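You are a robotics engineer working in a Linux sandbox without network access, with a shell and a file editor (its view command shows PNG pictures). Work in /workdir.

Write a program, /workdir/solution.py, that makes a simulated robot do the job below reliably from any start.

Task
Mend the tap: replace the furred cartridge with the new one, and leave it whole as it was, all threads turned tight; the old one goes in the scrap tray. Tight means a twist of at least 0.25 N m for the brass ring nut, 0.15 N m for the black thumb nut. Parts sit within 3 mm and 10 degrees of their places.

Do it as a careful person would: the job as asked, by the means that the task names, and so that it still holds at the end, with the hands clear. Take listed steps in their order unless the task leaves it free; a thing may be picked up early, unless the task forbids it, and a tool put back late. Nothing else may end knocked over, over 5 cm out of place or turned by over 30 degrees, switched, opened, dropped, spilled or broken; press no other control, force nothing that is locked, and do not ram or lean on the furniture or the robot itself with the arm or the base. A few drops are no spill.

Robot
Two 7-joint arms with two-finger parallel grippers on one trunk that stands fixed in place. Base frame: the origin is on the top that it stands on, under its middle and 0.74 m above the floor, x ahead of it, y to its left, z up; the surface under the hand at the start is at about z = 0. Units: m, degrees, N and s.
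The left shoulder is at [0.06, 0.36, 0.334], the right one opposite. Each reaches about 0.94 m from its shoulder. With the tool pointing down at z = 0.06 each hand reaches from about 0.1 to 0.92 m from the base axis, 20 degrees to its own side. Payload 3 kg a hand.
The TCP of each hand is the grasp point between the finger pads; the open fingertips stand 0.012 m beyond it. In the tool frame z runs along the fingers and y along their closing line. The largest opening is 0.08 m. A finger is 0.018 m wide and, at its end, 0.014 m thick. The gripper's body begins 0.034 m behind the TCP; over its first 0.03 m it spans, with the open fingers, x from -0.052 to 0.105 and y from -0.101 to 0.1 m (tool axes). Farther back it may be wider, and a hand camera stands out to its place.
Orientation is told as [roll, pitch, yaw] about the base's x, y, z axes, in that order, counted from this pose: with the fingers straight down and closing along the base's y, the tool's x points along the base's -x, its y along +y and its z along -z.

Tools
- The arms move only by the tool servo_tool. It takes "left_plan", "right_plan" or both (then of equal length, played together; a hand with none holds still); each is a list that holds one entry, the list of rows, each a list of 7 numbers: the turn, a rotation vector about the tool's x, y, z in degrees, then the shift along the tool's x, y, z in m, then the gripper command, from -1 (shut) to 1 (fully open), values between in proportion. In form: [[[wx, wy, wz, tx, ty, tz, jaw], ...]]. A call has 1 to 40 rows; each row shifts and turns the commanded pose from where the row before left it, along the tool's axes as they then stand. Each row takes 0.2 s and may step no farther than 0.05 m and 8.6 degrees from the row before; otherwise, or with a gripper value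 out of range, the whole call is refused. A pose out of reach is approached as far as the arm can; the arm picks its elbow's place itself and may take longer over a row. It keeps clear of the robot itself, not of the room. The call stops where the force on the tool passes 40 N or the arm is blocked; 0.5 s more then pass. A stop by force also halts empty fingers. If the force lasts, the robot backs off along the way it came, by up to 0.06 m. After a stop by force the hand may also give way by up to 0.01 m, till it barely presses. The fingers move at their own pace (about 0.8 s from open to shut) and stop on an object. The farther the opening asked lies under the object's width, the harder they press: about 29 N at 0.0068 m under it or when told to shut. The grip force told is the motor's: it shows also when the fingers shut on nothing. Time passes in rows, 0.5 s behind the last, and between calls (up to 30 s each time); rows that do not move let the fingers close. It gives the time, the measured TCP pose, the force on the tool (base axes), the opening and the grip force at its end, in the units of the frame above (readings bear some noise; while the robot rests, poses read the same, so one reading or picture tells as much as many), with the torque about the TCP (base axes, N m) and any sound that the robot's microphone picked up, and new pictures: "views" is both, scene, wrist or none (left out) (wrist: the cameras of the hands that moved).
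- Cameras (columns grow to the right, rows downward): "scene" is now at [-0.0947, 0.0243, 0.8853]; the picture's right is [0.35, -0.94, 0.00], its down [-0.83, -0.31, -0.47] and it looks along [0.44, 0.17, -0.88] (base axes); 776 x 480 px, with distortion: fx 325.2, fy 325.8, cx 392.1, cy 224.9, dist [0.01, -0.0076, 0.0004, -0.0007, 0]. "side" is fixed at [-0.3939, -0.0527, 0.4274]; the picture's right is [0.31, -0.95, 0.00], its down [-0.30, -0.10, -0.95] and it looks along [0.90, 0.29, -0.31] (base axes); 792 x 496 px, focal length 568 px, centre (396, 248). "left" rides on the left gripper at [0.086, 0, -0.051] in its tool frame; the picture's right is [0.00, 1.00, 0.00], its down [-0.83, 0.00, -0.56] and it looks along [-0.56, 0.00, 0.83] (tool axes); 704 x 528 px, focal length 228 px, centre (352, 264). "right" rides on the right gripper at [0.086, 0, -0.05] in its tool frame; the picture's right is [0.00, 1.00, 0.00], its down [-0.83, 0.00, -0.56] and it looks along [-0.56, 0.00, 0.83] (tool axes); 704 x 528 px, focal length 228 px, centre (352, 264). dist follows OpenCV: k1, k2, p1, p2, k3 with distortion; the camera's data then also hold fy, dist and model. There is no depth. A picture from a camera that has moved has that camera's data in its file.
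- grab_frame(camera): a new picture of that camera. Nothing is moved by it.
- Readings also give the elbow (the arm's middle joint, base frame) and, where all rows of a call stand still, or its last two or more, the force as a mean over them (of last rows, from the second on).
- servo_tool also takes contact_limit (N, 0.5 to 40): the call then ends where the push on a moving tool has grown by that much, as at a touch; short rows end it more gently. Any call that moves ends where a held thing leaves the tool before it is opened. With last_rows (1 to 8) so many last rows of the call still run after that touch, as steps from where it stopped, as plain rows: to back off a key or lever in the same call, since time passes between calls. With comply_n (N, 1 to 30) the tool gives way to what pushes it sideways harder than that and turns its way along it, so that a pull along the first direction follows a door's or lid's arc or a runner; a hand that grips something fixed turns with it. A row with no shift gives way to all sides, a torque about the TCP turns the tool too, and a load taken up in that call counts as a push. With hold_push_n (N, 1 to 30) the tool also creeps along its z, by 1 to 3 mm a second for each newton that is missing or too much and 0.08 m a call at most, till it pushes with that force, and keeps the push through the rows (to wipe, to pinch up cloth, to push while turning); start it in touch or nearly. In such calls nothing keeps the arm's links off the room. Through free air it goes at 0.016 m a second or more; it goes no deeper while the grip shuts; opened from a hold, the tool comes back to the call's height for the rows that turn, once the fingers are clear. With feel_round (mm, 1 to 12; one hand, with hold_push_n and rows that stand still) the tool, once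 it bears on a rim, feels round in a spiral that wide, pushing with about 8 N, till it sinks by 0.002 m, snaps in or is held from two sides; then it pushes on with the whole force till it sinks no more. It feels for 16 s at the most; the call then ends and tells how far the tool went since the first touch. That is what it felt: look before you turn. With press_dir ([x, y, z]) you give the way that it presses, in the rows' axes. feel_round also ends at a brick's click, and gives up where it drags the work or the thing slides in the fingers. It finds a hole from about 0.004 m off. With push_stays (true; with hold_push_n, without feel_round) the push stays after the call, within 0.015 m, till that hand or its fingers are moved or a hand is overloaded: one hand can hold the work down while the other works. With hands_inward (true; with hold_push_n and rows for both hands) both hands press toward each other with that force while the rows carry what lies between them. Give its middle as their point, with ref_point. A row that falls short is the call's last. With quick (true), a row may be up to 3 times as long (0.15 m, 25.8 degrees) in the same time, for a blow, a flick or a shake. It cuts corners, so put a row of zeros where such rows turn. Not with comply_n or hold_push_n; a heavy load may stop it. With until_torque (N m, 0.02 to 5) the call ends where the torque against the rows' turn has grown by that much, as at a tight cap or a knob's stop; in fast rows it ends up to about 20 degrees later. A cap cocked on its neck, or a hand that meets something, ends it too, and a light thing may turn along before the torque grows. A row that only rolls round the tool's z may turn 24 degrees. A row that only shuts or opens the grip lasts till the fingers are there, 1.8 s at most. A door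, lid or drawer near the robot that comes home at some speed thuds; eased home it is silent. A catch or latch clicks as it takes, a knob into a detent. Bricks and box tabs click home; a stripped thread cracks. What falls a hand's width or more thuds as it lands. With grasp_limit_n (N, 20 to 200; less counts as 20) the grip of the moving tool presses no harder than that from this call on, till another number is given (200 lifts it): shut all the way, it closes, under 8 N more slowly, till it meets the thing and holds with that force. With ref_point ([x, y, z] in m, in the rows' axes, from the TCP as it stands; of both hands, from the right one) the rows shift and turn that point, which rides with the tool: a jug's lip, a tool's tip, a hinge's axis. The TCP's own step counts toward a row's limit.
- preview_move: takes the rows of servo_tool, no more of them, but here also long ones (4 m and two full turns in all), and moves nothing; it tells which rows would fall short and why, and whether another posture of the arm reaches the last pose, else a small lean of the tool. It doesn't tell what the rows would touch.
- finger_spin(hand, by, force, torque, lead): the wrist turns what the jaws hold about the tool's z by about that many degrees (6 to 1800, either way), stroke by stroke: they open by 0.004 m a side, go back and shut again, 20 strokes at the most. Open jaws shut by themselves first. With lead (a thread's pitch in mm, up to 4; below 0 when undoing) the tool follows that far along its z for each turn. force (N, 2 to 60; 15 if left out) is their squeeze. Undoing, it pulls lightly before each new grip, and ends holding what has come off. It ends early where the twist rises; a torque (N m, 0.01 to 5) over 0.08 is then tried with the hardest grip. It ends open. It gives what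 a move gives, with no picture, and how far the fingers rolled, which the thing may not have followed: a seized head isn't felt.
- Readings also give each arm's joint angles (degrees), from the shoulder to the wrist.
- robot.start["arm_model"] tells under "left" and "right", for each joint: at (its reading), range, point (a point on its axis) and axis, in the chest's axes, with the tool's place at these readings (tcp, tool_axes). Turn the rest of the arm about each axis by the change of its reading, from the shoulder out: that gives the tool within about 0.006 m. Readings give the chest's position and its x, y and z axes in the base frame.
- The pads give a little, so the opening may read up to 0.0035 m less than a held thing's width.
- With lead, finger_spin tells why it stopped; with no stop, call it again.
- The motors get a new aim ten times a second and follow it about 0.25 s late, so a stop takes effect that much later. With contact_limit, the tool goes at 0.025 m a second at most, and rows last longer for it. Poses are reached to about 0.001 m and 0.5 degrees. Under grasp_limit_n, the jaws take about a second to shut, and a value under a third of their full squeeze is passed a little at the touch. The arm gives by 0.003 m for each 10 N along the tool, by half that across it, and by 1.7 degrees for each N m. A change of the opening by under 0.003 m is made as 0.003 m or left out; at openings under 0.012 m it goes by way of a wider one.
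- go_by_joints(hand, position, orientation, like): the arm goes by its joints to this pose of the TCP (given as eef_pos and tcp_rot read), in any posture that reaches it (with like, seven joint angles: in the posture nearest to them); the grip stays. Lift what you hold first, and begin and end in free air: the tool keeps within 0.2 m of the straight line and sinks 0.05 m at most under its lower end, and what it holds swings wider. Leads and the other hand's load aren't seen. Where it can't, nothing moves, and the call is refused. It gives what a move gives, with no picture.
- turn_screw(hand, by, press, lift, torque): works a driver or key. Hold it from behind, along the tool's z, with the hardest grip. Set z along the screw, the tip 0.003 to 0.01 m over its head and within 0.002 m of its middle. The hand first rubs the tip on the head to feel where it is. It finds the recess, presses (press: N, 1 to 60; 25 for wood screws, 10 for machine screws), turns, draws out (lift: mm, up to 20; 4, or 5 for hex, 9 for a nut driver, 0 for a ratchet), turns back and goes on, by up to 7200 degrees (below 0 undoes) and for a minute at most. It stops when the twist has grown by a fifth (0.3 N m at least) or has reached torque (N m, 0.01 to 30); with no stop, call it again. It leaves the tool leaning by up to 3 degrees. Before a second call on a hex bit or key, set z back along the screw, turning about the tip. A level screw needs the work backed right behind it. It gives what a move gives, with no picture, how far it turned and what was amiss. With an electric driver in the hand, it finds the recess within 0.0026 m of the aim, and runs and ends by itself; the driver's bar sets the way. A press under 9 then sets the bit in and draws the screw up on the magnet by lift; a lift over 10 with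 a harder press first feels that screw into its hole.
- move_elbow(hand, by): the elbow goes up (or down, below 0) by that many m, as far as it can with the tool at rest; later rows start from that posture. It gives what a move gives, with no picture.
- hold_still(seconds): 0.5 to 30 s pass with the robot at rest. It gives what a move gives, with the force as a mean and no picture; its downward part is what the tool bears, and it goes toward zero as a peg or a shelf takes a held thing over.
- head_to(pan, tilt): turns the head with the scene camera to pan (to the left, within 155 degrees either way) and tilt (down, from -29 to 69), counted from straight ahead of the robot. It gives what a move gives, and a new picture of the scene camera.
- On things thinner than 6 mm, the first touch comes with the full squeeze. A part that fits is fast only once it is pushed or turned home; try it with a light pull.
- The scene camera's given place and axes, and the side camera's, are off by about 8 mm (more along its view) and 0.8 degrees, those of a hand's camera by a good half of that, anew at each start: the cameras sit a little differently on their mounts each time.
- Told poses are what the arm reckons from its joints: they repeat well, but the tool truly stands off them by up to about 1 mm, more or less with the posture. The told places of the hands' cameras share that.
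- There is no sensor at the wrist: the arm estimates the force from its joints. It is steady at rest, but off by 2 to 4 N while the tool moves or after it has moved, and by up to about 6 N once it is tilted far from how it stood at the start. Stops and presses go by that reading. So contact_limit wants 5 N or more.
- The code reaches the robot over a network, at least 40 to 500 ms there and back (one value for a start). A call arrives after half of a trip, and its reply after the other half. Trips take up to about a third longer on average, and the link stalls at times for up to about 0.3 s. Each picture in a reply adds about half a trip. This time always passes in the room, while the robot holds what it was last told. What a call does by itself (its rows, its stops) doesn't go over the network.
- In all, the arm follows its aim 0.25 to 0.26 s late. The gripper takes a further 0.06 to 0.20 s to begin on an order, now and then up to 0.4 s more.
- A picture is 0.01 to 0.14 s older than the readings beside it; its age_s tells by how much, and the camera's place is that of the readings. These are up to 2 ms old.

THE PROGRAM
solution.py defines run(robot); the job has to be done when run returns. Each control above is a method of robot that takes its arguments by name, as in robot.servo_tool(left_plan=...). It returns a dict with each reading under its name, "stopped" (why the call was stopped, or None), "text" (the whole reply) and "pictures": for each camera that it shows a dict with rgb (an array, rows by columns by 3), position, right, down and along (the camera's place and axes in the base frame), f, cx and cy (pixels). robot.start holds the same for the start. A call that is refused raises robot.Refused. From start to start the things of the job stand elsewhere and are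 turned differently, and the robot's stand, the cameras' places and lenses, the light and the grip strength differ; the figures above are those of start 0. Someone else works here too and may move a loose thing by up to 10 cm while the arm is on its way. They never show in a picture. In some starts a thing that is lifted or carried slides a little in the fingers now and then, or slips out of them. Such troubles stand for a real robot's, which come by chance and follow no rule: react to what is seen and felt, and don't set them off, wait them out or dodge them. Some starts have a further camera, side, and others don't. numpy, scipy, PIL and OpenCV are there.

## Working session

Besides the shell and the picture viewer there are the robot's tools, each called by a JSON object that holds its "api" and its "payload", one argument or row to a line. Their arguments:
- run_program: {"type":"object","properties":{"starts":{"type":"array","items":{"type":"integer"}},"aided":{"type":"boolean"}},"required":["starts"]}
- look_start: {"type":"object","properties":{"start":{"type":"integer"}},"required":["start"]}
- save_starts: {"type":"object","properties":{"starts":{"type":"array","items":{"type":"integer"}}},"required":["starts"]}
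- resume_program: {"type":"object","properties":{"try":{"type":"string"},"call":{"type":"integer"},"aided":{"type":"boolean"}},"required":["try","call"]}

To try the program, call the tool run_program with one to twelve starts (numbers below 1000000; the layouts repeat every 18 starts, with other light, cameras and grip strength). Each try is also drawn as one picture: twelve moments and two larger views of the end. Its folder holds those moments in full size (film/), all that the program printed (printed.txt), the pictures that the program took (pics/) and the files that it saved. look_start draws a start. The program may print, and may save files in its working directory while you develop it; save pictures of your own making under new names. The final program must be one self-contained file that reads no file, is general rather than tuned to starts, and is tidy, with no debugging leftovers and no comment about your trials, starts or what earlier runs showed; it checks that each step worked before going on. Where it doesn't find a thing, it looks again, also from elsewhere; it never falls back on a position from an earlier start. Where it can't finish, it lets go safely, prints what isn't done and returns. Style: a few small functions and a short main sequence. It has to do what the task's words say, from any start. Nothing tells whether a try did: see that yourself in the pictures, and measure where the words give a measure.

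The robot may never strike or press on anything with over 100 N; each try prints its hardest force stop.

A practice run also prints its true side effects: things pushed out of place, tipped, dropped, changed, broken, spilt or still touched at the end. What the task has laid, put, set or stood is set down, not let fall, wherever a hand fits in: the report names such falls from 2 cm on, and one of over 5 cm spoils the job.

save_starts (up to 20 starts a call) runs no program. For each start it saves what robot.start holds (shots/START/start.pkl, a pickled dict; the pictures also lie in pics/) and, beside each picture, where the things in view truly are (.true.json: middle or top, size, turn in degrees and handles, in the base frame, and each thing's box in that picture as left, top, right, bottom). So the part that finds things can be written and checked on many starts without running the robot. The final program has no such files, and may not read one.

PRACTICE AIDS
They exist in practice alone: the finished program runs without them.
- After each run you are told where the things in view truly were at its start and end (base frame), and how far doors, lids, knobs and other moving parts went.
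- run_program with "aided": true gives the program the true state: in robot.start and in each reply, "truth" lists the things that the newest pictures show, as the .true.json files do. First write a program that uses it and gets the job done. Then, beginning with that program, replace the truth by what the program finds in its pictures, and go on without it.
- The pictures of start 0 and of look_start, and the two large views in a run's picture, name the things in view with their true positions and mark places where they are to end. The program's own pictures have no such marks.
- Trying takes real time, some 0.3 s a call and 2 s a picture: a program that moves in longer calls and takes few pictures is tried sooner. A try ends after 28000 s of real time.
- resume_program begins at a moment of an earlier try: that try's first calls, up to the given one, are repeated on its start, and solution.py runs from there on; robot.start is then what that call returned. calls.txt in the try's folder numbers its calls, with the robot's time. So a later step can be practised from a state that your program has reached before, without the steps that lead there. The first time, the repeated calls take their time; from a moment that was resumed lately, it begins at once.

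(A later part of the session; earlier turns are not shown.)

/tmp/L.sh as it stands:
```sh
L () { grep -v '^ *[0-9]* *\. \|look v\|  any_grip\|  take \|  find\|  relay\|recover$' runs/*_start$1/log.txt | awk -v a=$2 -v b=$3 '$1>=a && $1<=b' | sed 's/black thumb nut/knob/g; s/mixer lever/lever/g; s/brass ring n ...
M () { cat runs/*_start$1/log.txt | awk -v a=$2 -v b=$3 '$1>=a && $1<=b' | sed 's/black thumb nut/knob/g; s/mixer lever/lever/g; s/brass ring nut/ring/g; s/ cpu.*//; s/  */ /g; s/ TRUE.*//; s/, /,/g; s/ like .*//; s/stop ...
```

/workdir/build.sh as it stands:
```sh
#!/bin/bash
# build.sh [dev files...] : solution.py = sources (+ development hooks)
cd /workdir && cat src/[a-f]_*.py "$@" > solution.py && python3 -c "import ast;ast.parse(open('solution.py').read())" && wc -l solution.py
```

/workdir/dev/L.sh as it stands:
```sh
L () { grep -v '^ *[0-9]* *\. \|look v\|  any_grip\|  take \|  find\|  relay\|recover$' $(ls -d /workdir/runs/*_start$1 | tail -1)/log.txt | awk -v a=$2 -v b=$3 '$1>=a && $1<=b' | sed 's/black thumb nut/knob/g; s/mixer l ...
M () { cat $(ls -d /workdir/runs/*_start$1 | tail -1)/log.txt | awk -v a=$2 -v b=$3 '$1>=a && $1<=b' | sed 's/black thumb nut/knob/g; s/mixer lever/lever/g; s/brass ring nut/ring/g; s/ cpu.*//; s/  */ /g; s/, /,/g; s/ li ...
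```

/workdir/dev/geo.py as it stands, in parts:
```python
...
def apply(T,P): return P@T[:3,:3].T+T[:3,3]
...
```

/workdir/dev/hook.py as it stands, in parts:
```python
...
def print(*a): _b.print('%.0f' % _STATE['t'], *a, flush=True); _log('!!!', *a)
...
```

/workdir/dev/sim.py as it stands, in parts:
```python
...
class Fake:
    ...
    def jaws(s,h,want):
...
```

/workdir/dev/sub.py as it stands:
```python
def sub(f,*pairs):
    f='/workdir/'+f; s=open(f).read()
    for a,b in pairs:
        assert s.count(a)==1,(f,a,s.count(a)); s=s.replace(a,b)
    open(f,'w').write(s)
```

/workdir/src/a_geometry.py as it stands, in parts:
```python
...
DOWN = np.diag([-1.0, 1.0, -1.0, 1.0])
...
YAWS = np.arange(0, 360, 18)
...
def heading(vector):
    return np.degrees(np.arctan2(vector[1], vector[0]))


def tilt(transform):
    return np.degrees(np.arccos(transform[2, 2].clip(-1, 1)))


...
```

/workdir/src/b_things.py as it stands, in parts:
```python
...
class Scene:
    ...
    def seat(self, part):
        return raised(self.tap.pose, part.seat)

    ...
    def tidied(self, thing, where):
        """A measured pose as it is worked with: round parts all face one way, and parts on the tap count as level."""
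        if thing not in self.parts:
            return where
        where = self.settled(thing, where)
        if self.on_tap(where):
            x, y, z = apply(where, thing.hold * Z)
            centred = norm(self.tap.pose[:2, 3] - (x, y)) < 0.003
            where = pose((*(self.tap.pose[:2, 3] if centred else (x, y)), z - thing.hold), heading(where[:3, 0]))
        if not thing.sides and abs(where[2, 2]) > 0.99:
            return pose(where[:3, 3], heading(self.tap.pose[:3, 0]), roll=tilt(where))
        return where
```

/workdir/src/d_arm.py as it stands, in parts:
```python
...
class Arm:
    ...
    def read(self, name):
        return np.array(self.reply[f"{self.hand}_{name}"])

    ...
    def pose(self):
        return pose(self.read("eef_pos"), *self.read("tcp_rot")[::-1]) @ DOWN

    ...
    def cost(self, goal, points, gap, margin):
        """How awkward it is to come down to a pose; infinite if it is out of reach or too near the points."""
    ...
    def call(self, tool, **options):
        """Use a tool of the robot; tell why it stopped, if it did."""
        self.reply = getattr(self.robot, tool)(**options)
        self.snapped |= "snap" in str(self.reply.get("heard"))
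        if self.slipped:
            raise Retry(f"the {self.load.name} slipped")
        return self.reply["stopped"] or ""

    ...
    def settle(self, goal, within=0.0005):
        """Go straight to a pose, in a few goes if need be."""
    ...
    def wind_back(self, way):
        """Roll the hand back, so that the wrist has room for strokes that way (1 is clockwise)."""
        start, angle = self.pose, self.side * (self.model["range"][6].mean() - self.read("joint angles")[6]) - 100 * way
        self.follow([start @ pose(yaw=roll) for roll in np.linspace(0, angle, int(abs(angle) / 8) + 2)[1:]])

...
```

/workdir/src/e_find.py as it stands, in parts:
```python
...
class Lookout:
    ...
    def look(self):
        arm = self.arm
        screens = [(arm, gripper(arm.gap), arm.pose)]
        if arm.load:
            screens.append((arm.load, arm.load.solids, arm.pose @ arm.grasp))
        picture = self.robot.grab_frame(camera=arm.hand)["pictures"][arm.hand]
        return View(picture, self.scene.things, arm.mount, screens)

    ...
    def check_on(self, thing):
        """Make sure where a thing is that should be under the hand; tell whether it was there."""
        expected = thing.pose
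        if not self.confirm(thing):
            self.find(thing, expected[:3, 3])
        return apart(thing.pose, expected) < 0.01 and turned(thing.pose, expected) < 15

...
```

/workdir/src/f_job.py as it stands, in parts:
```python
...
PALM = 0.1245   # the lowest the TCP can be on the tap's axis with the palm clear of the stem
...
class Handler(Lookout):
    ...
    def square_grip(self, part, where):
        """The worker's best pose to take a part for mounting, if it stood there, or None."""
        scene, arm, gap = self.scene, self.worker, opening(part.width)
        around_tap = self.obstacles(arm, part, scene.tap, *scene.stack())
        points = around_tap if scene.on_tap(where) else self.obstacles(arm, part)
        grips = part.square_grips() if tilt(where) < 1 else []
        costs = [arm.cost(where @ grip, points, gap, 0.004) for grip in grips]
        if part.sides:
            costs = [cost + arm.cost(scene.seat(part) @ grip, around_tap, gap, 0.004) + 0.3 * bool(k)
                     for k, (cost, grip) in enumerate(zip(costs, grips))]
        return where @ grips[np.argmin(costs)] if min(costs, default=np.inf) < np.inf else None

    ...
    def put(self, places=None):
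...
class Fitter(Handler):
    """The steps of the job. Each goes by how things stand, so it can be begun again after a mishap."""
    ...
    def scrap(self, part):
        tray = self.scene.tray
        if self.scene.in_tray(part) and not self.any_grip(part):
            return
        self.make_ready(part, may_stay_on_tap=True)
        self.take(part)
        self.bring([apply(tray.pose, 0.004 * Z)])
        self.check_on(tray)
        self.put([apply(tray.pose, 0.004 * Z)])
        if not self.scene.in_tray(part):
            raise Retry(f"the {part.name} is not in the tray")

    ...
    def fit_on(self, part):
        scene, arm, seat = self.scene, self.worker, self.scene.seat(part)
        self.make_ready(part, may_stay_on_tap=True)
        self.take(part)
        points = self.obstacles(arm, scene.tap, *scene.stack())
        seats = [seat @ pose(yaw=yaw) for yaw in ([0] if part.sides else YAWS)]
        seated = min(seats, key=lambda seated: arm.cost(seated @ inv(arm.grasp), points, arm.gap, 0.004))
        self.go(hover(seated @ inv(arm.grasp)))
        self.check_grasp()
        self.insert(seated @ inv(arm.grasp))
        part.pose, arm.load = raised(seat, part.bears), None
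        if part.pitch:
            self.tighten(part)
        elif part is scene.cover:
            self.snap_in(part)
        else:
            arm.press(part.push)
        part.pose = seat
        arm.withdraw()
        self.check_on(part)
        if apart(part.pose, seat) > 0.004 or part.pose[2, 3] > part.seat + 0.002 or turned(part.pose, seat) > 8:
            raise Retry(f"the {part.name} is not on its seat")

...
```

{"api": "run_program", "payload": {
  "starts": [140,141,142,143,144,145,146,147]
}}

```text
start 140: the program ran to its end; ended at 1019 s after 304 calls; force stops 0; side effects: none; picture: runs/027_start140/film.png
truly, at the start (base frame, m): cartridge middle [0.447, 0.387, 0.04], turned -95.0 degrees; mixer lever middle [0.353, 0.226, 0.139], turned -135.0 degrees; chrome cover middle [0.375, 0.247, 0.112], turned -135.0 degrees; black thumb nut middle [0.375, 0.247, 0.158], turned -135.0 degrees; mixer scrap top [0.184, 0.071, 0.004], turned -135.0 degrees; leaflet middle [0.581, 0.06, 0.133], turned -123.0 degrees
truly, at the end (base frame, m): cartridge middle [0.374, 0.248, 0.117], turned -135.0 degrees; mixer lever middle [0.353, 0.226, 0.139], turned -135.0 degrees; chrome cover middle [0.375, 0.247, 0.112], turned -144.0 degrees; black thumb nut middle [0.375, 0.247, 0.158], turned -75.0 degrees; furred cartridge middle [0.184, 0.07, 0.044], turned -179.0 degrees; mixer scrap top [0.184, 0.071, 0.004], turned -135.0 degrees; leaflet middle [0.581, 0.06, 0.133], turned -123.0 degrees; scrap tray middle [0.184, 0.071, 0.015], turned -135.0 degrees
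1011 The tap is mended.

start 141: the program ran to its end; ended at 1029 s after 365 calls; force stops 0; side effects: none; picture: runs/027_start141/film.png
truly, at the start (base frame, m): cartridge middle [0.15, -0.081, 0.04], turned 14.0 degrees; mixer lever middle [0.34, -0.212, 0.139], turned -45.0 degrees; chrome cover middle [0.318, -0.191, 0.112], turned -45.0 degrees; black thumb nut middle [0.318, -0.191, 0.158], turned -45.0 degrees; mixer scrap top [0.495, -0.382, 0.004], turned -45.0 degrees; leaflet middle [0.625, -0.032, 0.133], turned -35.0 degrees; scrap tray middle [0.495, -0.382, 0.015], turned -45.0 degrees
truly, at the end (base frame, m): cartridge middle [0.317, -0.192, 0.117], turned -45.0 degrees; mixer lever middle [0.34, -0.213, 0.139], turned -45.0 degrees; chrome cover middle [0.318, -0.191, 0.112], turned -33.0 degrees; black thumb nut middle [0.318, -0.191, 0.158], turned 66.0 degrees; furred cartridge middle [0.496, -0.381, 0.044], turned -72.0 degrees; mixer scrap top [0.495, -0.382, 0.004], turned -45.0 degrees; scrap tray middle [0.495, -0.382, 0.015], turned -45.0 degrees; leaflet middle [0.625, -0.032, 0.133], turned -35.0 degrees
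276 Trying again: the chrome cover slipped.
484 Trying again: the brass ring nut slipped.
1023 The tap is mended.

start 142: the program ran to its end; ended at 978 s after 331 calls; force stops 0; side effects: none; picture: runs/027_start142/film.png
truly, at the start (base frame, m): cartridge middle [0.341, 0.376, 0.04], turned 54.0 degrees; mixer lever middle [0.318, 0.19, 0.139], turned -135.0 degrees; chrome cover middle [0.339, 0.212, 0.112], turned -135.0 degrees; black thumb nut middle [0.339, 0.212, 0.158], turned -135.0 degrees; mixer scrap top [0.148, 0.035, 0.004], turned -135.0 degrees; leaflet middle [0.539, 0.08, 0.133], turned -148.0 degrees
truly, at the end (base frame, m): cartridge middle [0.339, 0.213, 0.117], turned -135.0 degrees; mixer lever middle [0.318, 0.19, 0.139], turned -135.0 degrees; chrome cover middle [0.339, 0.212, 0.112], turned -126.0 degrees; black thumb nut middle [0.339, 0.212, 0.158], turned -50.0 degrees; furred cartridge middle [0.148, 0.035, 0.044], turned 144.0 degrees; mixer scrap top [0.149, 0.035, 0.004], turned -135.0 degrees; leaflet middle [0.539, 0.08, 0.133], turned -148.0 degrees; scrap tray middle [0.149, 0.035, 0.015], turned -135.0 degrees
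973 The tap is mended.

start 143: the program ran to its end; ended at 1042 s after 349 calls; force stops 0; side effects: none; picture: runs/027_start143/film.png
truly, at the start (base frame, m): cartridge middle [0.559, 0.327, 0.04], turned 173.0 degrees; mixer lever middle [0.318, 0.19, 0.139], turned -135.0 degrees; chrome cover middle [0.339, 0.212, 0.112], turned -135.0 degrees; black thumb nut middle [0.339, 0.212, 0.158], turned -135.0 degrees; mixer scrap top [0.148, 0.035, 0.004], turned -135.0 degrees; leaflet middle [0.592, -0.053, 0.133], turned -134.0 degrees
truly, at the end (base frame, m): cartridge middle [0.339, 0.213, 0.117], turned -135.0 degrees; mixer lever middle [0.318, 0.19, 0.139], turned -135.0 degrees; chrome cover middle [0.339, 0.212, 0.112], turned -131.0 degrees; black thumb nut middle [0.339, 0.212, 0.158], turned -37.0 degrees; furred cartridge middle [0.148, 0.035, 0.044], turned 144.0 degrees; mixer scrap top [0.149, 0.035, 0.004], turned -135.0 degrees; scrap tray middle [0.149, 0.035, 0.015], turned -135.0 degrees; leaflet middle [0.592, -0.053, 0.133], turned -134.0 degrees
825 Trying again: the jaws did not get what they were to take.
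870 Trying again: the black thumb nut is not where it was.
1036 The tap is mended.

start 144: the program ran to its end; ended at 989 s after 330 calls; force stops 0; side effects: none; picture: runs/027_start144/film.png
truly, at the start (base frame, m): cartridge middle [0.409, 0.372, 0.04], turned 160.0 degrees; mixer lever middle [0.353, 0.226, 0.139], turned -135.0 degrees; chrome cover middle [0.375, 0.247, 0.112], turned -135.0 degrees; black thumb nut middle [0.375, 0.247, 0.158], turned -135.0 degrees; mixer scrap top [0.184, 0.071, 0.004], turned -135.0 degrees; leaflet middle [0.581, 0.045, 0.133], turned -122.0 degrees
truly, at the end (base frame, m): cartridge middle [0.374, 0.248, 0.117], turned -135.0 degrees; mixer lever middle [0.353, 0.225, 0.139], turned -135.0 degrees; chrome cover middle [0.375, 0.247, 0.112], turned -126.0 degrees; black thumb nut middle [0.375, 0.247, 0.158], turned -57.0 degrees; furred cartridge middle [0.182, 0.073, 0.044], turned -179.0 degrees; mixer scrap top [0.184, 0.071, 0.004], turned -135.0 degrees; leaflet middle [0.581, 0.045, 0.133], turned -122.0 degrees; scrap tray middle [0.184, 0.071, 0.015], turned -135.0 degrees
552 Trying again: the jaws did not get what they were to take.
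571 Trying again: the brass ring nut is not where it was.
984 The tap is mended.

start 145: the program ran to its end; ended at 908 s after 302 calls; force stops 0; side effects: none; picture: runs/027_start145/film.png
truly, at the start (base frame, m): cartridge middle [0.425, 0.401, 0.04], turned 69.0 degrees; mixer lever middle [0.353, 0.226, 0.139], turned -135.0 degrees; chrome cover middle [0.375, 0.247, 0.112], turned -135.0 degrees; black thumb nut middle [0.375, 0.247, 0.158], turned -135.0 degrees; mixer scrap top [0.184, 0.071, 0.004], turned -135.0 degrees; leaflet middle [0.588, 0.072, 0.133], turned -152.0 degrees
truly, at the end (base frame, m): cartridge middle [0.374, 0.248, 0.117], turned -135.0 degrees; mixer lever middle [0.353, 0.226, 0.139], turned -135.0 degrees; chrome cover middle [0.375, 0.247, 0.112], turned -144.0 degrees; black thumb nut middle [0.375, 0.247, 0.158], turned -76.0 degrees; furred cartridge middle [0.184, 0.07, 0.044], turned -180.0 degrees; mixer scrap top [0.184, 0.071, 0.004], turned -135.0 degrees; leaflet middle [0.588, 0.072, 0.133], turned -152.0 degrees; scrap tray middle [0.184, 0.071, 0.015], turned -135.0 degrees
728 Trying again: the mixer lever is not where it was.
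903 The tap is mended.

start 146: the program ran to its end; ended at 896 s after 300 calls; force stops 0; side effects: none; picture: runs/027_start146/film.png
truly, at the start (base frame, m): cartridge middle [0.474, 0.271, 0.04], turned 94.0 degrees; mixer lever middle [0.353, 0.226, 0.139], turned -135.0 degrees; chrome cover middle [0.375, 0.247, 0.112], turned -135.0 degrees; black thumb nut middle [0.375, 0.247, 0.158], turned -135.0 degrees; mixer scrap top [0.184, 0.071, 0.004], turned -135.0 degrees; leaflet middle [0.607, -0.009, 0.133], turned -132.0 degrees
truly, at the end (base frame, m): cartridge middle [0.374, 0.248, 0.117], turned -134.0 degrees; mixer lever middle [0.353, 0.225, 0.139], turned -135.0 degrees; chrome cover middle [0.375, 0.247, 0.112], turned -140.0 degrees; black thumb nut middle [0.375, 0.247, 0.158], turned -54.0 degrees; furred cartridge middle [0.183, 0.069, 0.044], turned -180.0 degrees; mixer scrap top [0.184, 0.071, 0.004], turned -135.0 degrees; scrap tray middle [0.184, 0.071, 0.015], turned -135.0 degrees; leaflet middle [0.607, -0.009, 0.133], turned -132.0 degrees
891 The tap is mended.

start 147: the program ran to its end; ended at 975 s after 340 calls; force stops 0; side effects: none; picture: runs/027_start147/film.png
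truly, at the start (base frame, m): cartridge middle [0.423, -0.129, 0.04], turned -19.0 degrees; mixer lever middle [0.34, -0.212, 0.139], turned -45.0 degrees; chrome cover middle [0.318, -0.191, 0.112], turned -45.0 degrees; black thumb nut middle [0.318, -0.191, 0.158], turned -45.0 degrees; mixer scrap top [0.495, -0.382, 0.004], turned -45.0 degrees; leaflet middle [0.632, -0.051, 0.133], turned -52.0 degrees; scrap tray middle [0.495, -0.382, 0.015], turned -45.0 degrees
truly, at the end (base frame, m): cartridge middle [0.317, -0.192, 0.117], turned -45.0 degrees; mixer lever middle [0.34, -0.212, 0.139], turned -45.0 degrees; chrome cover middle [0.318, -0.191, 0.112], turned -36.0 degrees; black thumb nut middle [0.318, -0.191, 0.158], turned 30.0 degrees; mixer scrap top [0.495, -0.382, 0.004], turned -45.0 degrees; scrap tray middle [0.495, -0.382, 0.015], turned -45.0 degrees; leaflet middle [0.632, -0.051, 0.133], turned -52.0 degrees
538 Trying again: the jaws did not get what they were to take.
581 Trying again: the brass ring nut is not where it was.
970 The tap is mended.
```

```bash
cd /workdir; source dev/L.sh; M 143 810 872 150 | sed 's/ q \[[^]]*\]//' | grep -v "joints\|look"; echo; M 144 540 572 150 | sed 's/ q \[[^]]*\]//'| grep -v "joints\|look"; L 147 440 590
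```

```text
 810 . l rows (339.8 211.8 143.2 y45 t0) gap 59.5 F [-0.6,-0.4,1.5] 
 812 . l rows (339.4 211.8 199.8 y45 t0) gap 59.5 F [-0.7,0.1,0.7] 
 812 = confirm lever@(339.8 211.5 127.5 y-135 t0) share 0.77 
 812 fit_on knob@(476.7 341.2 0.1 y-135 t0)
 812 take knob@(476.7 341.2 0.1 y-135 t0)
 814 . l rows (339.5 211.8 199.7 y45 t0) gap 45.4 F [-0.7,0.3,0.8] 
 816 = confirm knob@(476.1 341.0 0.1 y-135 t0) share 0.68 
 820 . l creep (477.0 340.9 26.2 y63 t0) gap 45.4 F [-0.2,0.8,1.2] 
 823 . l creep (475.7 341.3 14.4 y63 t0) gap 45.4 F [1.2,1.1,1.4] 
 824 . l rows (475.9 341.4 14.5 y63 t0) gap 45.4 F [0.4,0.6,0.6] 
 825 . l rows (475.9 341.4 14.5 y63 t0) gap 0.0 F [0.4,0.6,0.7] 
 825 !!! Trying again: the jaws did not get what they were to take.
 825 recover
 826 . l rows (475.9 341.4 14.5 y63 t0) gap 22.1 F [0.4,0.6,0.6] 
 830 . l rows (476.0 341.2 104.5 y63 t0) gap 22.1 F [-1.2,1.1,-0.6] 
 830 fit_on knob@(476.1 341.0 0.1 y-135 t0)
 830 take knob@(476.1 341.0 0.1 y-135 t0)
 831 . l rows (476.1 341.3 104.4 y63 t0) gap 46.0 F [-1.2,1.1,-0.6] 
 833 = confirm knob share 0.00 
 833 find knob [476,341,0]
 833 inspect knob [476,341,0]
 844 = recognise knob None share 0.00 
 844 search knob [476,341,0]
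 855 inspect knob [436,253,0]
 870 . l rows (435.7 252.4 119.5 y-116 t0) gap 46.0 F [0.0,0.2,-0.2] 
 870 = recognise knob (435.5 253.1 0.1 y-135 t0) share 0.63 
 870 !!! Trying again: the knob is not where it was.
 870 recover

 541 . l rows (374.4 248.1 199.7 y136 t0) gap 70.4 F [-0.7,0.9,-2.9] 
 543 = confirm ring@(591.6 448.6 0.1 y-134 t0) share 0.67 
 548 . l creep (592.1 448.6 30.8 y172 t0) gap 70.4 F [-0.7,0.4,0.1] 
 550 . l creep (591.9 448.8 19.1 y171 t0) gap 70.4 F [-0.4,0.6,0.2] 
 552 . l rows (591.8 448.7 18.9 y171 t0) gap 0.0 F [-0.4,0.6,0.2] 
 552 !!! Trying again: the jaws did not get what they were to take.
 552 recover
 553 . l rows (591.8 448.7 18.8 y171 t0) gap 22.1 F [-0.5,0.7,0.3] 
 556 . l rows (591.7 448.5 108.4 y171 t0) gap 22.1 F [-1.0,0.6,-2.2] 
 556 fit_on ring@(591.6 448.6 0.1 y-134 t0)
 556 take ring@(591.6 448.6 0.1 y-134 t0)
 557 . l rows (591.7 448.4 108.4 y171 t0) gap 69.7 F [-0.9,0.8,-2.2] 
 559 = confirm ring share 0.09 
 559 find ring [592,449,0]
 559 inspect ring [592,449,0]
 571 = recognise ring (545.7 419.8 0.1 y-134 t0) share 0.66 
 571 !!! Trying again: the ring is not where it was.
 571 recover
 446 put
 450 = bare True [463, -595, 0]
 463 = confirm ring@(463.7 -595.4 0.1 y-45 t0) share 0.67 
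 463 scrap furred cartridge@(317.5 -191.5 78.0 y-45 t0)
 468 = confirm furred cartridge@(317.5 -191.5 79.2 y-45 t0) share 0.65 
 480 = confirm scrap tray@(494.0 -382.6 0.0 y135 t0) share 0.81 
 480 put [[494, -383, 4]]
 491 = confirm furred cartridge@(496.9 -381.7 4.0 y-72 t0) share 0.58 
 491 fit_on new cartridge@(423.1 -128.8 0.0 y-18 t0)
 494 = confirm new cartridge@(423.3 -128.6 0.0 y-18 t0) share 0.56 
 509 = grasp [-0.4 -0. 1.1] tilt 2.9 turn 2.9 share 0.59 (317.0 -191.7 136.8 y-45 t0) 
 509 insert (317.5 -191.5 141.0 y-135 t180)
 521 = confirm new cartridge@(317.5 -191.5 78.9 y-44 t0) share 0.55 
 521 fit_on ring@(463.7 -595.4 0.1 y-45 t0)
 526 = confirm ring@(462.9 -595.3 0.1 y-45 t0) share 0.70 
 538 !!! Trying again: the jaws did not get what they were to take.
 542 fit_on ring@(462.9 -595.3 0.1 y-45 t0)
 546 = confirm ring share 0.00 
 546 inspect ring [463, -595, 0]
 557 = recognise ring None share 0.00 
 557 search ring [463, -595, 0]
 567 inspect ring [505, -515, 0]
 581 = recognise ring (505.5 -516.5 0.1 y-45 t0) share 0.64 
 581 !!! Trying again: the ring is not where it was.
```

View /workdir/runs/027_start147/film.png

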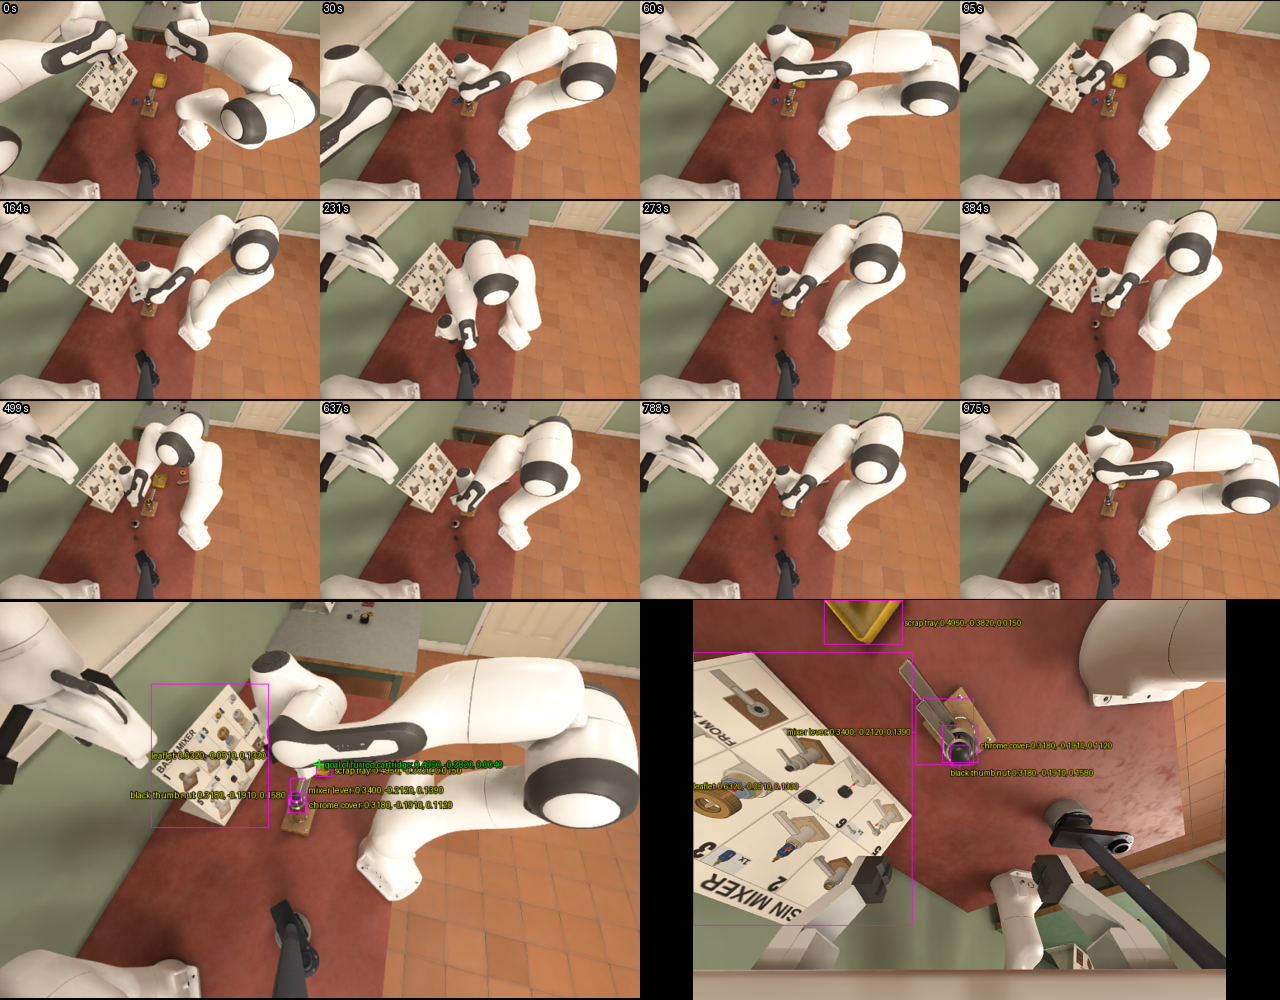

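```bash
cd /workdir && nproc; free -g | head -2; df -h /workdir | tail -1; python3 - <<'E'
exec(open('/workdir/dev/sub.py').read())
sub('src/f_job.py',('''        self.put([apply(tray.pose, 0.004 * Z)])
''','''        self.put([apply(tray.pose, 0.004 * Z)])
        self.check_on(tray)
'''))
E
./build.sh dev/hook.py
```

```text
2
               total        used        free      shared  buff/cache   available
Mem:               3           0           3           0           0           3
/dev/vda        252G  4.0G   78G   5% /
1530 solution.py
```

{"api": "run_program", "payload": {
  "starts": [148,149,150,151,152,153,154,155,156,157]
}}

```text
start 148: the program ran to its end; ended at 938 s after 305 calls; force stops 0; side effects: none; picture: runs/028_start148/film.png
truly, at the start (base frame, m): cartridge middle [0.353, 0.143, 0.04], turned 32.0 degrees; mixer lever middle [0.353, 0.226, 0.139], turned -135.0 degrees; chrome cover middle [0.375, 0.247, 0.112], turned -135.0 degrees; black thumb nut middle [0.375, 0.247, 0.158], turned -135.0 degrees; mixer scrap top [0.184, 0.071, 0.004], turned -135.0 degrees; leaflet middle [0.616, 0.125, 0.133], turned -128.0 degrees
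truly, at the end (base frame, m): cartridge middle [0.374, 0.248, 0.117], turned -136.0 degrees; mixer lever middle [0.353, 0.226, 0.139], turned -136.0 degrees; chrome cover middle [0.375, 0.247, 0.112], turned -145.0 degrees; black thumb nut middle [0.375, 0.247, 0.158], turned -59.0 degrees; furred cartridge middle [0.184, 0.071, 0.044], turned 180.0 degrees; mixer scrap top [0.184, 0.071, 0.004], turned -135.0 degrees; leaflet middle [0.616, 0.125, 0.133], turned -128.0 degrees; scrap tray middle [0.184, 0.071, 0.015], turned -135.0 degrees
932 The tap is mended.

start 149: the program ran to its end; ended at 1002 s after 314 calls; force stops 0; side effects: none; picture: runs/028_start149/film.png
truly, at the start (base frame, m): cartridge middle [0.202, 0.253, 0.04], turned -47.0 degrees; mixer lever middle [0.353, 0.226, 0.139], turned -135.0 degrees; chrome cover middle [0.375, 0.247, 0.112], turned -135.0 degrees; black thumb nut middle [0.375, 0.247, 0.158], turned -135.0 degrees; mixer scrap top [0.184, 0.071, 0.004], turned -135.0 degrees; leaflet middle [0.637, 0.13, 0.133], turned -148.0 degrees
truly, at the end (base frame, m): cartridge middle [0.374, 0.248, 0.117], turned -135.0 degrees; mixer lever middle [0.353, 0.225, 0.139], turned -136.0 degrees; chrome cover middle [0.375, 0.247, 0.112], turned -144.0 degrees; black thumb nut middle [0.375, 0.247, 0.158], turned -39.0 degrees; furred cartridge middle [0.185, 0.07, 0.044], turned -180.0 degrees; mixer scrap top [0.184, 0.071, 0.004], turned -135.0 degrees; leaflet middle [0.637, 0.13, 0.133], turned -148.0 degrees; scrap tray middle [0.184, 0.071, 0.015], turned -135.0 degrees
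996 The tap is mended.

start 150: the program ran to its end; ended at 998 s after 334 calls; force stops 0; side effects: none; picture: runs/028_start150/film.png
truly, at the start (base frame, m): cartridge middle [0.166, -0.071, 0.04], turned 124.0 degrees; mixer lever middle [0.34, -0.212, 0.139], turned -45.0 degrees; chrome cover middle [0.318, -0.191, 0.112], turned -45.0 degrees; black thumb nut middle [0.318, -0.191, 0.158], turned -45.0 degrees; mixer scrap top [0.495, -0.382, 0.004], turned -45.0 degrees; leaflet middle [0.582, -0.022, 0.133], turned -26.0 degrees
truly, at the end (base frame, m): cartridge middle [0.317, -0.192, 0.117], turned -45.0 degrees; mixer lever middle [0.34, -0.213, 0.139], turned -45.0 degrees; chrome cover middle [0.318, -0.191, 0.112], turned -18.0 degrees; black thumb nut middle [0.318, -0.191, 0.158], turned 63.0 degrees; furred cartridge middle [0.497, -0.381, 0.044], turned -72.0 degrees; mixer scrap top [0.495, -0.382, 0.004], turned -45.0 degrees; leaflet middle [0.582, -0.022, 0.133], turned -26.0 degrees; scrap tray middle [0.495, -0.382, 0.015], turned -45.0 degrees
800 Trying again: the black thumb nut slipped.
992 The tap is mended.

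start 151: the program ran to its end; ended at 1050 s after 331 calls; force stops 0; side effects: none; picture: runs/028_start151/film.png
truly, at the start (base frame, m): cartridge middle [0.304, 0.49, 0.04], turned 7.0 degrees; mixer lever middle [0.353, 0.226, 0.139], turned -135.0 degrees; chrome cover middle [0.375, 0.247, 0.112], turned -135.0 degrees; black thumb nut middle [0.375, 0.247, 0.158], turned -135.0 degrees; mixer scrap top [0.184, 0.071, 0.004], turned -135.0 degrees; leaflet middle [0.558, 0.044, 0.133], turned -153.0 degrees
truly, at the end (base frame, m): cartridge middle [0.374, 0.248, 0.117], turned -135.0 degrees; mixer lever middle [0.353, 0.225, 0.139], turned -135.0 degrees; chrome cover middle [0.375, 0.247, 0.112], turned -144.0 degrees; black thumb nut middle [0.375, 0.247, 0.158], turned -56.0 degrees; furred cartridge middle [0.184, 0.07, 0.044], turned 180.0 degrees; mixer scrap top [0.184, 0.071, 0.004], turned -135.0 degrees; leaflet middle [0.558, 0.044, 0.133], turned -153.0 degrees; scrap tray middle [0.184, 0.071, 0.015], turned -135.0 degrees
1044 The tap is mended.

start 152: the program ran to its end; ended at 1148 s after 361 calls; force stops 0; side effects: none; picture: runs/028_start152/film.png
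truly, at the start (base frame, m): cartridge middle [0.265, -0.092, 0.04], turned 12.0 degrees; mixer lever middle [0.34, -0.212, 0.139], turned -45.0 degrees; chrome cover middle [0.318, -0.191, 0.112], turned -45.0 degrees; black thumb nut middle [0.318, -0.191, 0.158], turned -45.0 degrees; mixer scrap top [0.495, -0.382, 0.004], turned -45.0 degrees; leaflet middle [0.581, -0.022, 0.133], turned -30.0 degrees
truly, at the end (base frame, m): cartridge middle [0.317, -0.192, 0.117], turned -45.0 degrees; mixer lever middle [0.34, -0.213, 0.139], turned -45.0 degrees; chrome cover middle [0.318, -0.191, 0.112], turned -47.0 degrees; black thumb nut middle [0.318, -0.191, 0.158], turned 61.0 degrees; mixer scrap top [0.495, -0.382, 0.004], turned -45.0 degrees; leaflet middle [0.581, -0.022, 0.133], turned -30.0 degrees; scrap tray middle [0.495, -0.382, 0.015], turned -45.0 degrees
843 Trying again: the jaws did not get what they were to take.
892 Trying again: the chrome cover is not where it was.
1141 The tap is mended.

start 153: the program ran to its end; ended at 1256 s after 385 calls; force stops 0; side effects: none; picture: runs/028_start153/film.png
truly, at the start (base frame, m): cartridge middle [0.47, 0.339, 0.04], turned 40.0 degrees; mixer lever middle [0.353, 0.226, 0.139], turned -135.0 degrees; chrome cover middle [0.375, 0.247, 0.112], turned -135.0 degrees; black thumb nut middle [0.375, 0.247, 0.158], turned -135.0 degrees; mixer scrap top [0.184, 0.071, 0.004], turned -135.0 degrees; leaflet middle [0.494, -0.022, 0.133], turned -128.0 degrees
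truly, at the end (base frame, m): cartridge middle [0.374, 0.248, 0.117], turned -135.0 degrees; mixer lever middle [0.353, 0.225, 0.139], turned -135.0 degrees; chrome cover middle [0.375, 0.247, 0.112], turned -153.0 degrees; black thumb nut middle [0.375, 0.247, 0.158], turned -78.0 degrees; furred cartridge middle [0.185, 0.069, 0.044], turned -180.0 degrees; mixer scrap top [0.184, 0.071, 0.004], turned -135.0 degrees; leaflet middle [0.494, -0.022, 0.133], turned -128.0 degrees; scrap tray middle [0.184, 0.071, 0.015], turned -135.0 degrees
336 Trying again: the chrome cover slipped.
441 Trying again: the chrome cover slipped.
1249 The tap is mended.

start 154: the program ran to its end; ended at 1113 s after 351 calls; force stops 0; side effects: none; picture: runs/028_start154/film.png
truly, at the start (base frame, m): cartridge middle [0.22, -0.266, 0.04], turned -53.0 degrees; mixer lever middle [0.34, -0.212, 0.139], turned -45.0 degrees; chrome cover middle [0.318, -0.191, 0.112], turned -45.0 degrees; black thumb nut middle [0.318, -0.191, 0.158], turned -45.0 degrees; mixer scrap top [0.495, -0.382, 0.004], turned -45.0 degrees; leaflet middle [0.592, -0.084, 0.133], turned -27.0 degrees; scrap tray middle [0.495, -0.382, 0.015], turned -45.0 degrees
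truly, at the end (base frame, m): cartridge middle [0.317, -0.192, 0.117], turned -45.0 degrees; mixer lever middle [0.34, -0.213, 0.139], turned -45.0 degrees; chrome cover middle [0.318, -0.191, 0.112], turned -57.0 degrees; black thumb nut middle [0.318, -0.191, 0.158], turned 24.0 degrees; mixer scrap top [0.495, -0.382, 0.004], turned -45.0 degrees; leaflet middle [0.592, -0.084, 0.133], turned -27.0 degrees; scrap tray middle [0.495, -0.382, 0.015], turned -45.0 degrees
656 Trying again: the brass ring nut slipped.
1107 The tap is mended.

start 155: the program ran to its end; ended at 877 s after 293 calls; force stops 0; side effects: none; picture: runs/028_start155/film.png
truly, at the start (base frame, m): cartridge middle [0.511, 0.407, 0.04], turned 29.0 degrees; mixer lever middle [0.353, 0.226, 0.139], turned -135.0 degrees; chrome cover middle [0.375, 0.247, 0.112], turned -135.0 degrees; black thumb nut middle [0.375, 0.247, 0.158], turned -135.0 degrees; mixer scrap top [0.184, 0.071, 0.004], turned -135.0 degrees; leaflet middle [0.606, 0.057, 0.133], turned -140.0 degrees
truly, at the end (base frame, m): cartridge middle [0.374, 0.248, 0.117], turned -136.0 degrees; mixer lever middle [0.353, 0.226, 0.139], turned -136.0 degrees; chrome cover middle [0.375, 0.247, 0.112], turned -144.0 degrees; black thumb nut middle [0.375, 0.247, 0.158], turned -42.0 degrees; furred cartridge middle [0.184, 0.069, 0.044], turned 180.0 degrees; mixer scrap top [0.184, 0.071, 0.004], turned -135.0 degrees; leaflet middle [0.606, 0.057, 0.133], turned -140.0 degrees; scrap tray middle [0.184, 0.071, 0.015], turned -135.0 degrees
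872 The tap is mended.

start 156: the program ran to its end; ended at 1115 s after 355 calls; force stops 0; side effects: none; picture: runs/028_start156/film.png
truly, at the start (base frame, m): cartridge middle [0.433, 0.15, 0.04], turned -156.0 degrees; mixer lever middle [0.353, 0.226, 0.139], turned -135.0 degrees; chrome cover middle [0.375, 0.247, 0.112], turned -135.0 degrees; black thumb nut middle [0.375, 0.247, 0.158], turned -135.0 degrees; mixer scrap top [0.184, 0.071, 0.004], turned -135.0 degrees; leaflet middle [0.676, 0.07, 0.133], turned -136.0 degrees
truly, at the end (base frame, m): cartridge middle [0.374, 0.248, 0.117], turned -135.0 degrees; mixer lever middle [0.353, 0.225, 0.139], turned -135.0 degrees; chrome cover middle [0.375, 0.247, 0.112], turned -144.0 degrees; black thumb nut middle [0.375, 0.247, 0.158], turned -62.0 degrees; furred cartridge middle [0.185, 0.069, 0.044], turned 180.0 degrees; mixer scrap top [0.184, 0.071, 0.004], turned -135.0 degrees; scrap tray middle [0.184, 0.071, 0.015], turned -135.0 degrees; leaflet middle [0.676, 0.07, 0.133], turned -136.0 degrees
656 Trying again: the jaws did not get what they were to take.
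707 Trying again: the brass ring nut is not where it was.
1108 The tap is mended.

start 157: the program ran to its end; ended at 1013 s after 337 calls; force stops 0; side effects: none; picture: runs/028_start157/film.png
truly, at the start (base frame, m): cartridge middle [0.084, -0.163, 0.04], turned 69.0 degrees; mixer lever middle [0.34, -0.212, 0.139], turned -45.0 degrees; chrome cover middle [0.318, -0.191, 0.112], turned -45.0 degrees; black thumb nut middle [0.318, -0.191, 0.158], turned -45.0 degrees; mixer scrap top [0.495, -0.382, 0.004], turned -45.0 degrees; leaflet middle [0.566, -0.01, 0.133], turned -61.0 degrees; scrap tray middle [0.495, -0.382, 0.015], turned -45.0 degrees
truly, at the end (base frame, m): cartridge middle [0.317, -0.192, 0.117], turned -45.0 degrees; mixer lever middle [0.34, -0.213, 0.139], turned -45.0 degrees; chrome cover middle [0.318, -0.191, 0.112], turned -35.0 degrees; black thumb nut middle [0.318, -0.191, 0.158], turned 44.0 degrees; furred cartridge middle [0.495, -0.382, 0.044], turned -90.0 degrees; mixer scrap top [0.495, -0.382, 0.004], turned -45.0 degrees; leaflet middle [0.566, -0.01, 0.133], turned -61.0 degrees; scrap tray middle [0.495, -0.382, 0.015], turned -45.0 degrees
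1007 The tap is mended.
```

```bash
cd /workdir && grep -ho "heard: [a-z, ]*" runs/02[678]*/log.txt | sort | uniq -c; grep -h "= confirm furred.*@(4[0-9][0-9]" runs/028_start15[24]/log.txt | cut -c1-100; python3 - <<'E'
exec(open('/workdir/dev/sub.py').read())
sub('src/b_things.py',('''round parts all face one way, and parts on the tap count as level."""''','''round parts keep their heading, and parts on the tap count as level."""'''),
('''            return pose(where[:3, 3], heading(self.tap.pose[:3, 0]), roll=tilt(where))''','''            return pose(where[:3, 3], heading((self.tap if thing.pose is None else thing).pose[:3, 0]), roll=tilt(where))'''))
sub('src/f_job.py',('''        if part.sides:
            costs = [cost + arm.cost(scene.seat(part) @ grip, around_tap, gap, 0.004) + 0.3 * bool(k)
''','''        if not part.pitch:
            costs = [cost + arm.cost(scene.seat(part) @ grip, around_tap, gap, 0.004) + 0.3 * bool(k and part.sides)
'''),('''([0] if part.sides else YAWS)]''','''(YAWS if part.pitch else [0])]'''))
E
cat > dev/torquetest.py <<'E'


# ---- practice: measure how tight the nuts are
def _measure(f, part, label):
    arm = f.arm
    def yaw(): f.look(); return _STATE['truth'].get(part.name, {}).get('yaw')
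    for way, n in ((1, 16), (-1, 24))[label == 'found':]:
        arm.jaws(part.width + 0.012); arm.wind_back(0)
        arm.settle(pose((*f.scene.tap.pose[:2, 3], max(part.seat + part.hold, PALM)), heading(arm.pose[:3, 1]) - 90) @ DOWN)
        y0 = yaw(); arm.jaws(0); t0 = arm.read('ft_torque')[2]; ts = []
        for k in range(n):
            arm.call('servo_tool', views='none', **{arm.hand + '_plan': [[[0, 0, 0.3 * way, 0, 0, 0, -1]]]}); ts.append(round(100 * way * (arm.read('ft_torque')[2] - t0)))
        print('TWIST', label, part.name[:5], way, y0, yaw(), *ts)
    arm.jaws(part.width + 0.012)
_un, _ti = Fitter.unscrew, Fitter.tighten
def _unscrew(f, part): _measure(f, part, 'found'); return _un(f, part)
def _tighten(f, part): _ti(f, part); _measure(f, part, 'left'); return _ti(f, part)
Fitter.unscrew, Fitter.tighten = _unscrew, _tighten
E
./build.sh dev/hook.py dev/torquetest.py
```

```text
     38 heard: pop
     38 heard: snap
      3 heard: thud
  540    = confirm furred cartridge@(498.7 -383.6 4.0 y-90 t0)  share 0.58  cpu 0.2
  528    = confirm furred cartridge@(496.9 -381.7 4.0 y-91 t0)  share 0.52  cpu 0.2
1548 solution.py
```

{"api": "run_program", "payload": {
  "starts": [137,139],
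  "aided": true
}}

```text
start 137: the program ran to its end; ended at 1065 s after 482 calls; force stops 0; side effects: none; picture: runs/029_start137/film.png
truly, at the start (base frame, m): cartridge middle [0.511, 0.407, 0.04], turned 29.0 degrees; mixer lever middle [0.353, 0.226, 0.139], turned -135.0 degrees; chrome cover middle [0.375, 0.247, 0.112], turned -135.0 degrees; black thumb nut middle [0.375, 0.247, 0.158], turned -135.0 degrees; mixer scrap top [0.184, 0.071, 0.004], turned -135.0 degrees; leaflet middle [0.606, 0.057, 0.133], turned -140.0 degrees
truly, at the end (base frame, m): cartridge middle [0.374, 0.248, 0.117], turned -136.0 degrees; mixer lever middle [0.353, 0.225, 0.139], turned -136.0 degrees; chrome cover middle [0.375, 0.247, 0.112], turned -135.0 degrees; black thumb nut middle [0.375, 0.247, 0.158], turned -41.0 degrees; furred cartridge middle [0.185, 0.069, 0.044], turned -179.0 degrees; mixer scrap top [0.184, 0.071, 0.004], turned -135.0 degrees; leaflet middle [0.606, 0.057, 0.133], turned -140.0 degrees; scrap tray middle [0.184, 0.071, 0.015], turned -135.0 degrees
124 TWIST found black -1 -135.0 -134.0 0 14 22 17 20 23 14 14 17 13 12 8 11 8 7 10 6 8 12 13 16 8 7 10
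359 TWIST found brass -1 -135.0 -126.0 8 17 11 8 7 9 23 11 11 15 6 4 4 19 9 3 7 -4 -1 12 4 12 10 11
729 TWIST left brass 1 -35.0 -36.0 30 28 20 49 43 50 42 39 41 52 38 36 52 38 50 38
751 TWIST left brass -1 -36.0 -36.0 -7 9 -12 13 3 18 -4 26 9 9 21 10 28 16 29 1 35 29 41 22 32 34 61 47
1008 TWIST left black 1 -41.0 -41.0 16 20 19 19 21 12 2 10 6 4 8 7 3 4 1 3
1030 TWIST left black -1 -41.0 -35.0 25 17 20 21 16 20 29 17 23 21 15 11 16 22 17 21 21 19 16 12 17 9 8 9
1060 The tap is mended.

start 139: the program ran to its end; ended at 1298 s after 539 calls; force stops 1, the hardest at 132 N; side effects: none; picture: runs/029_start139/film.png
truly, at the start (base frame, m): cartridge middle [0.084, -0.163, 0.04], turned 69.0 degrees; mixer lever middle [0.34, -0.212, 0.139], turned -45.0 degrees; chrome cover middle [0.318, -0.191, 0.112], turned -45.0 degrees; black thumb nut middle [0.318, -0.191, 0.158], turned -45.0 degrees; mixer scrap top [0.495, -0.382, 0.004], turned -45.0 degrees; leaflet middle [0.566, -0.01, 0.133], turned -61.0 degrees; scrap tray middle [0.495, -0.382, 0.015], turned -45.0 degrees
truly, at the end (base frame, m): cartridge middle [0.317, -0.192, 0.117], turned -45.0 degrees; mixer lever middle [0.34, -0.213, 0.139], turned -45.0 degrees; chrome cover middle [0.318, -0.191, 0.112], turned -45.0 degrees; black thumb nut middle [0.318, -0.191, 0.158], turned -23.0 degrees; furred cartridge middle [0.496, -0.381, 0.044], turned -72.0 degrees; mixer scrap top [0.495, -0.382, 0.004], turned -45.0 degrees; leaflet middle [0.566, -0.01, 0.133], turned -61.0 degrees; scrap tray middle [0.495, -0.382, 0.015], turned -45.0 degrees
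138 TWIST found black -1 -45.0 -43.0 7 18 12 18 25 21 24 22 23 23 19 10 18 17 17 18 18 19 16 18 23 29 23 30
382 TWIST found brass -1 -45.0 -38.0 -22 -6 12 1 6 6 -3 -3 -6 5 -13 -1 -2 -16 -7 -3 -7 -7 -9 -7 -1 -4 -7 -4
844 TWIST left brass 1 78.0 76.0 13 27 20 27 29 33 31 19 39 45 26 43 42 32 28 35
876 TWIST left brass -1 76.0 81.0 1 27 -6 28 26 35 52 45 54 47 36 32 36 59 51 43 50 47 46 16 30 30 17 29
973 Trying again: the mixer lever turned in the fingers.
1234 TWIST left black 1 -24.0 -24.0 -5 9 11 12 13 11 19 14 13 21 20 9 6 8 12 11
1261 TWIST left black -1 -24.0 -17.0 -1 22 19 27 21 17 27 39 33 31 23 30 33 40 32 42 34 40 18 13 20 18 17 23
1292 The tap is mended.
```

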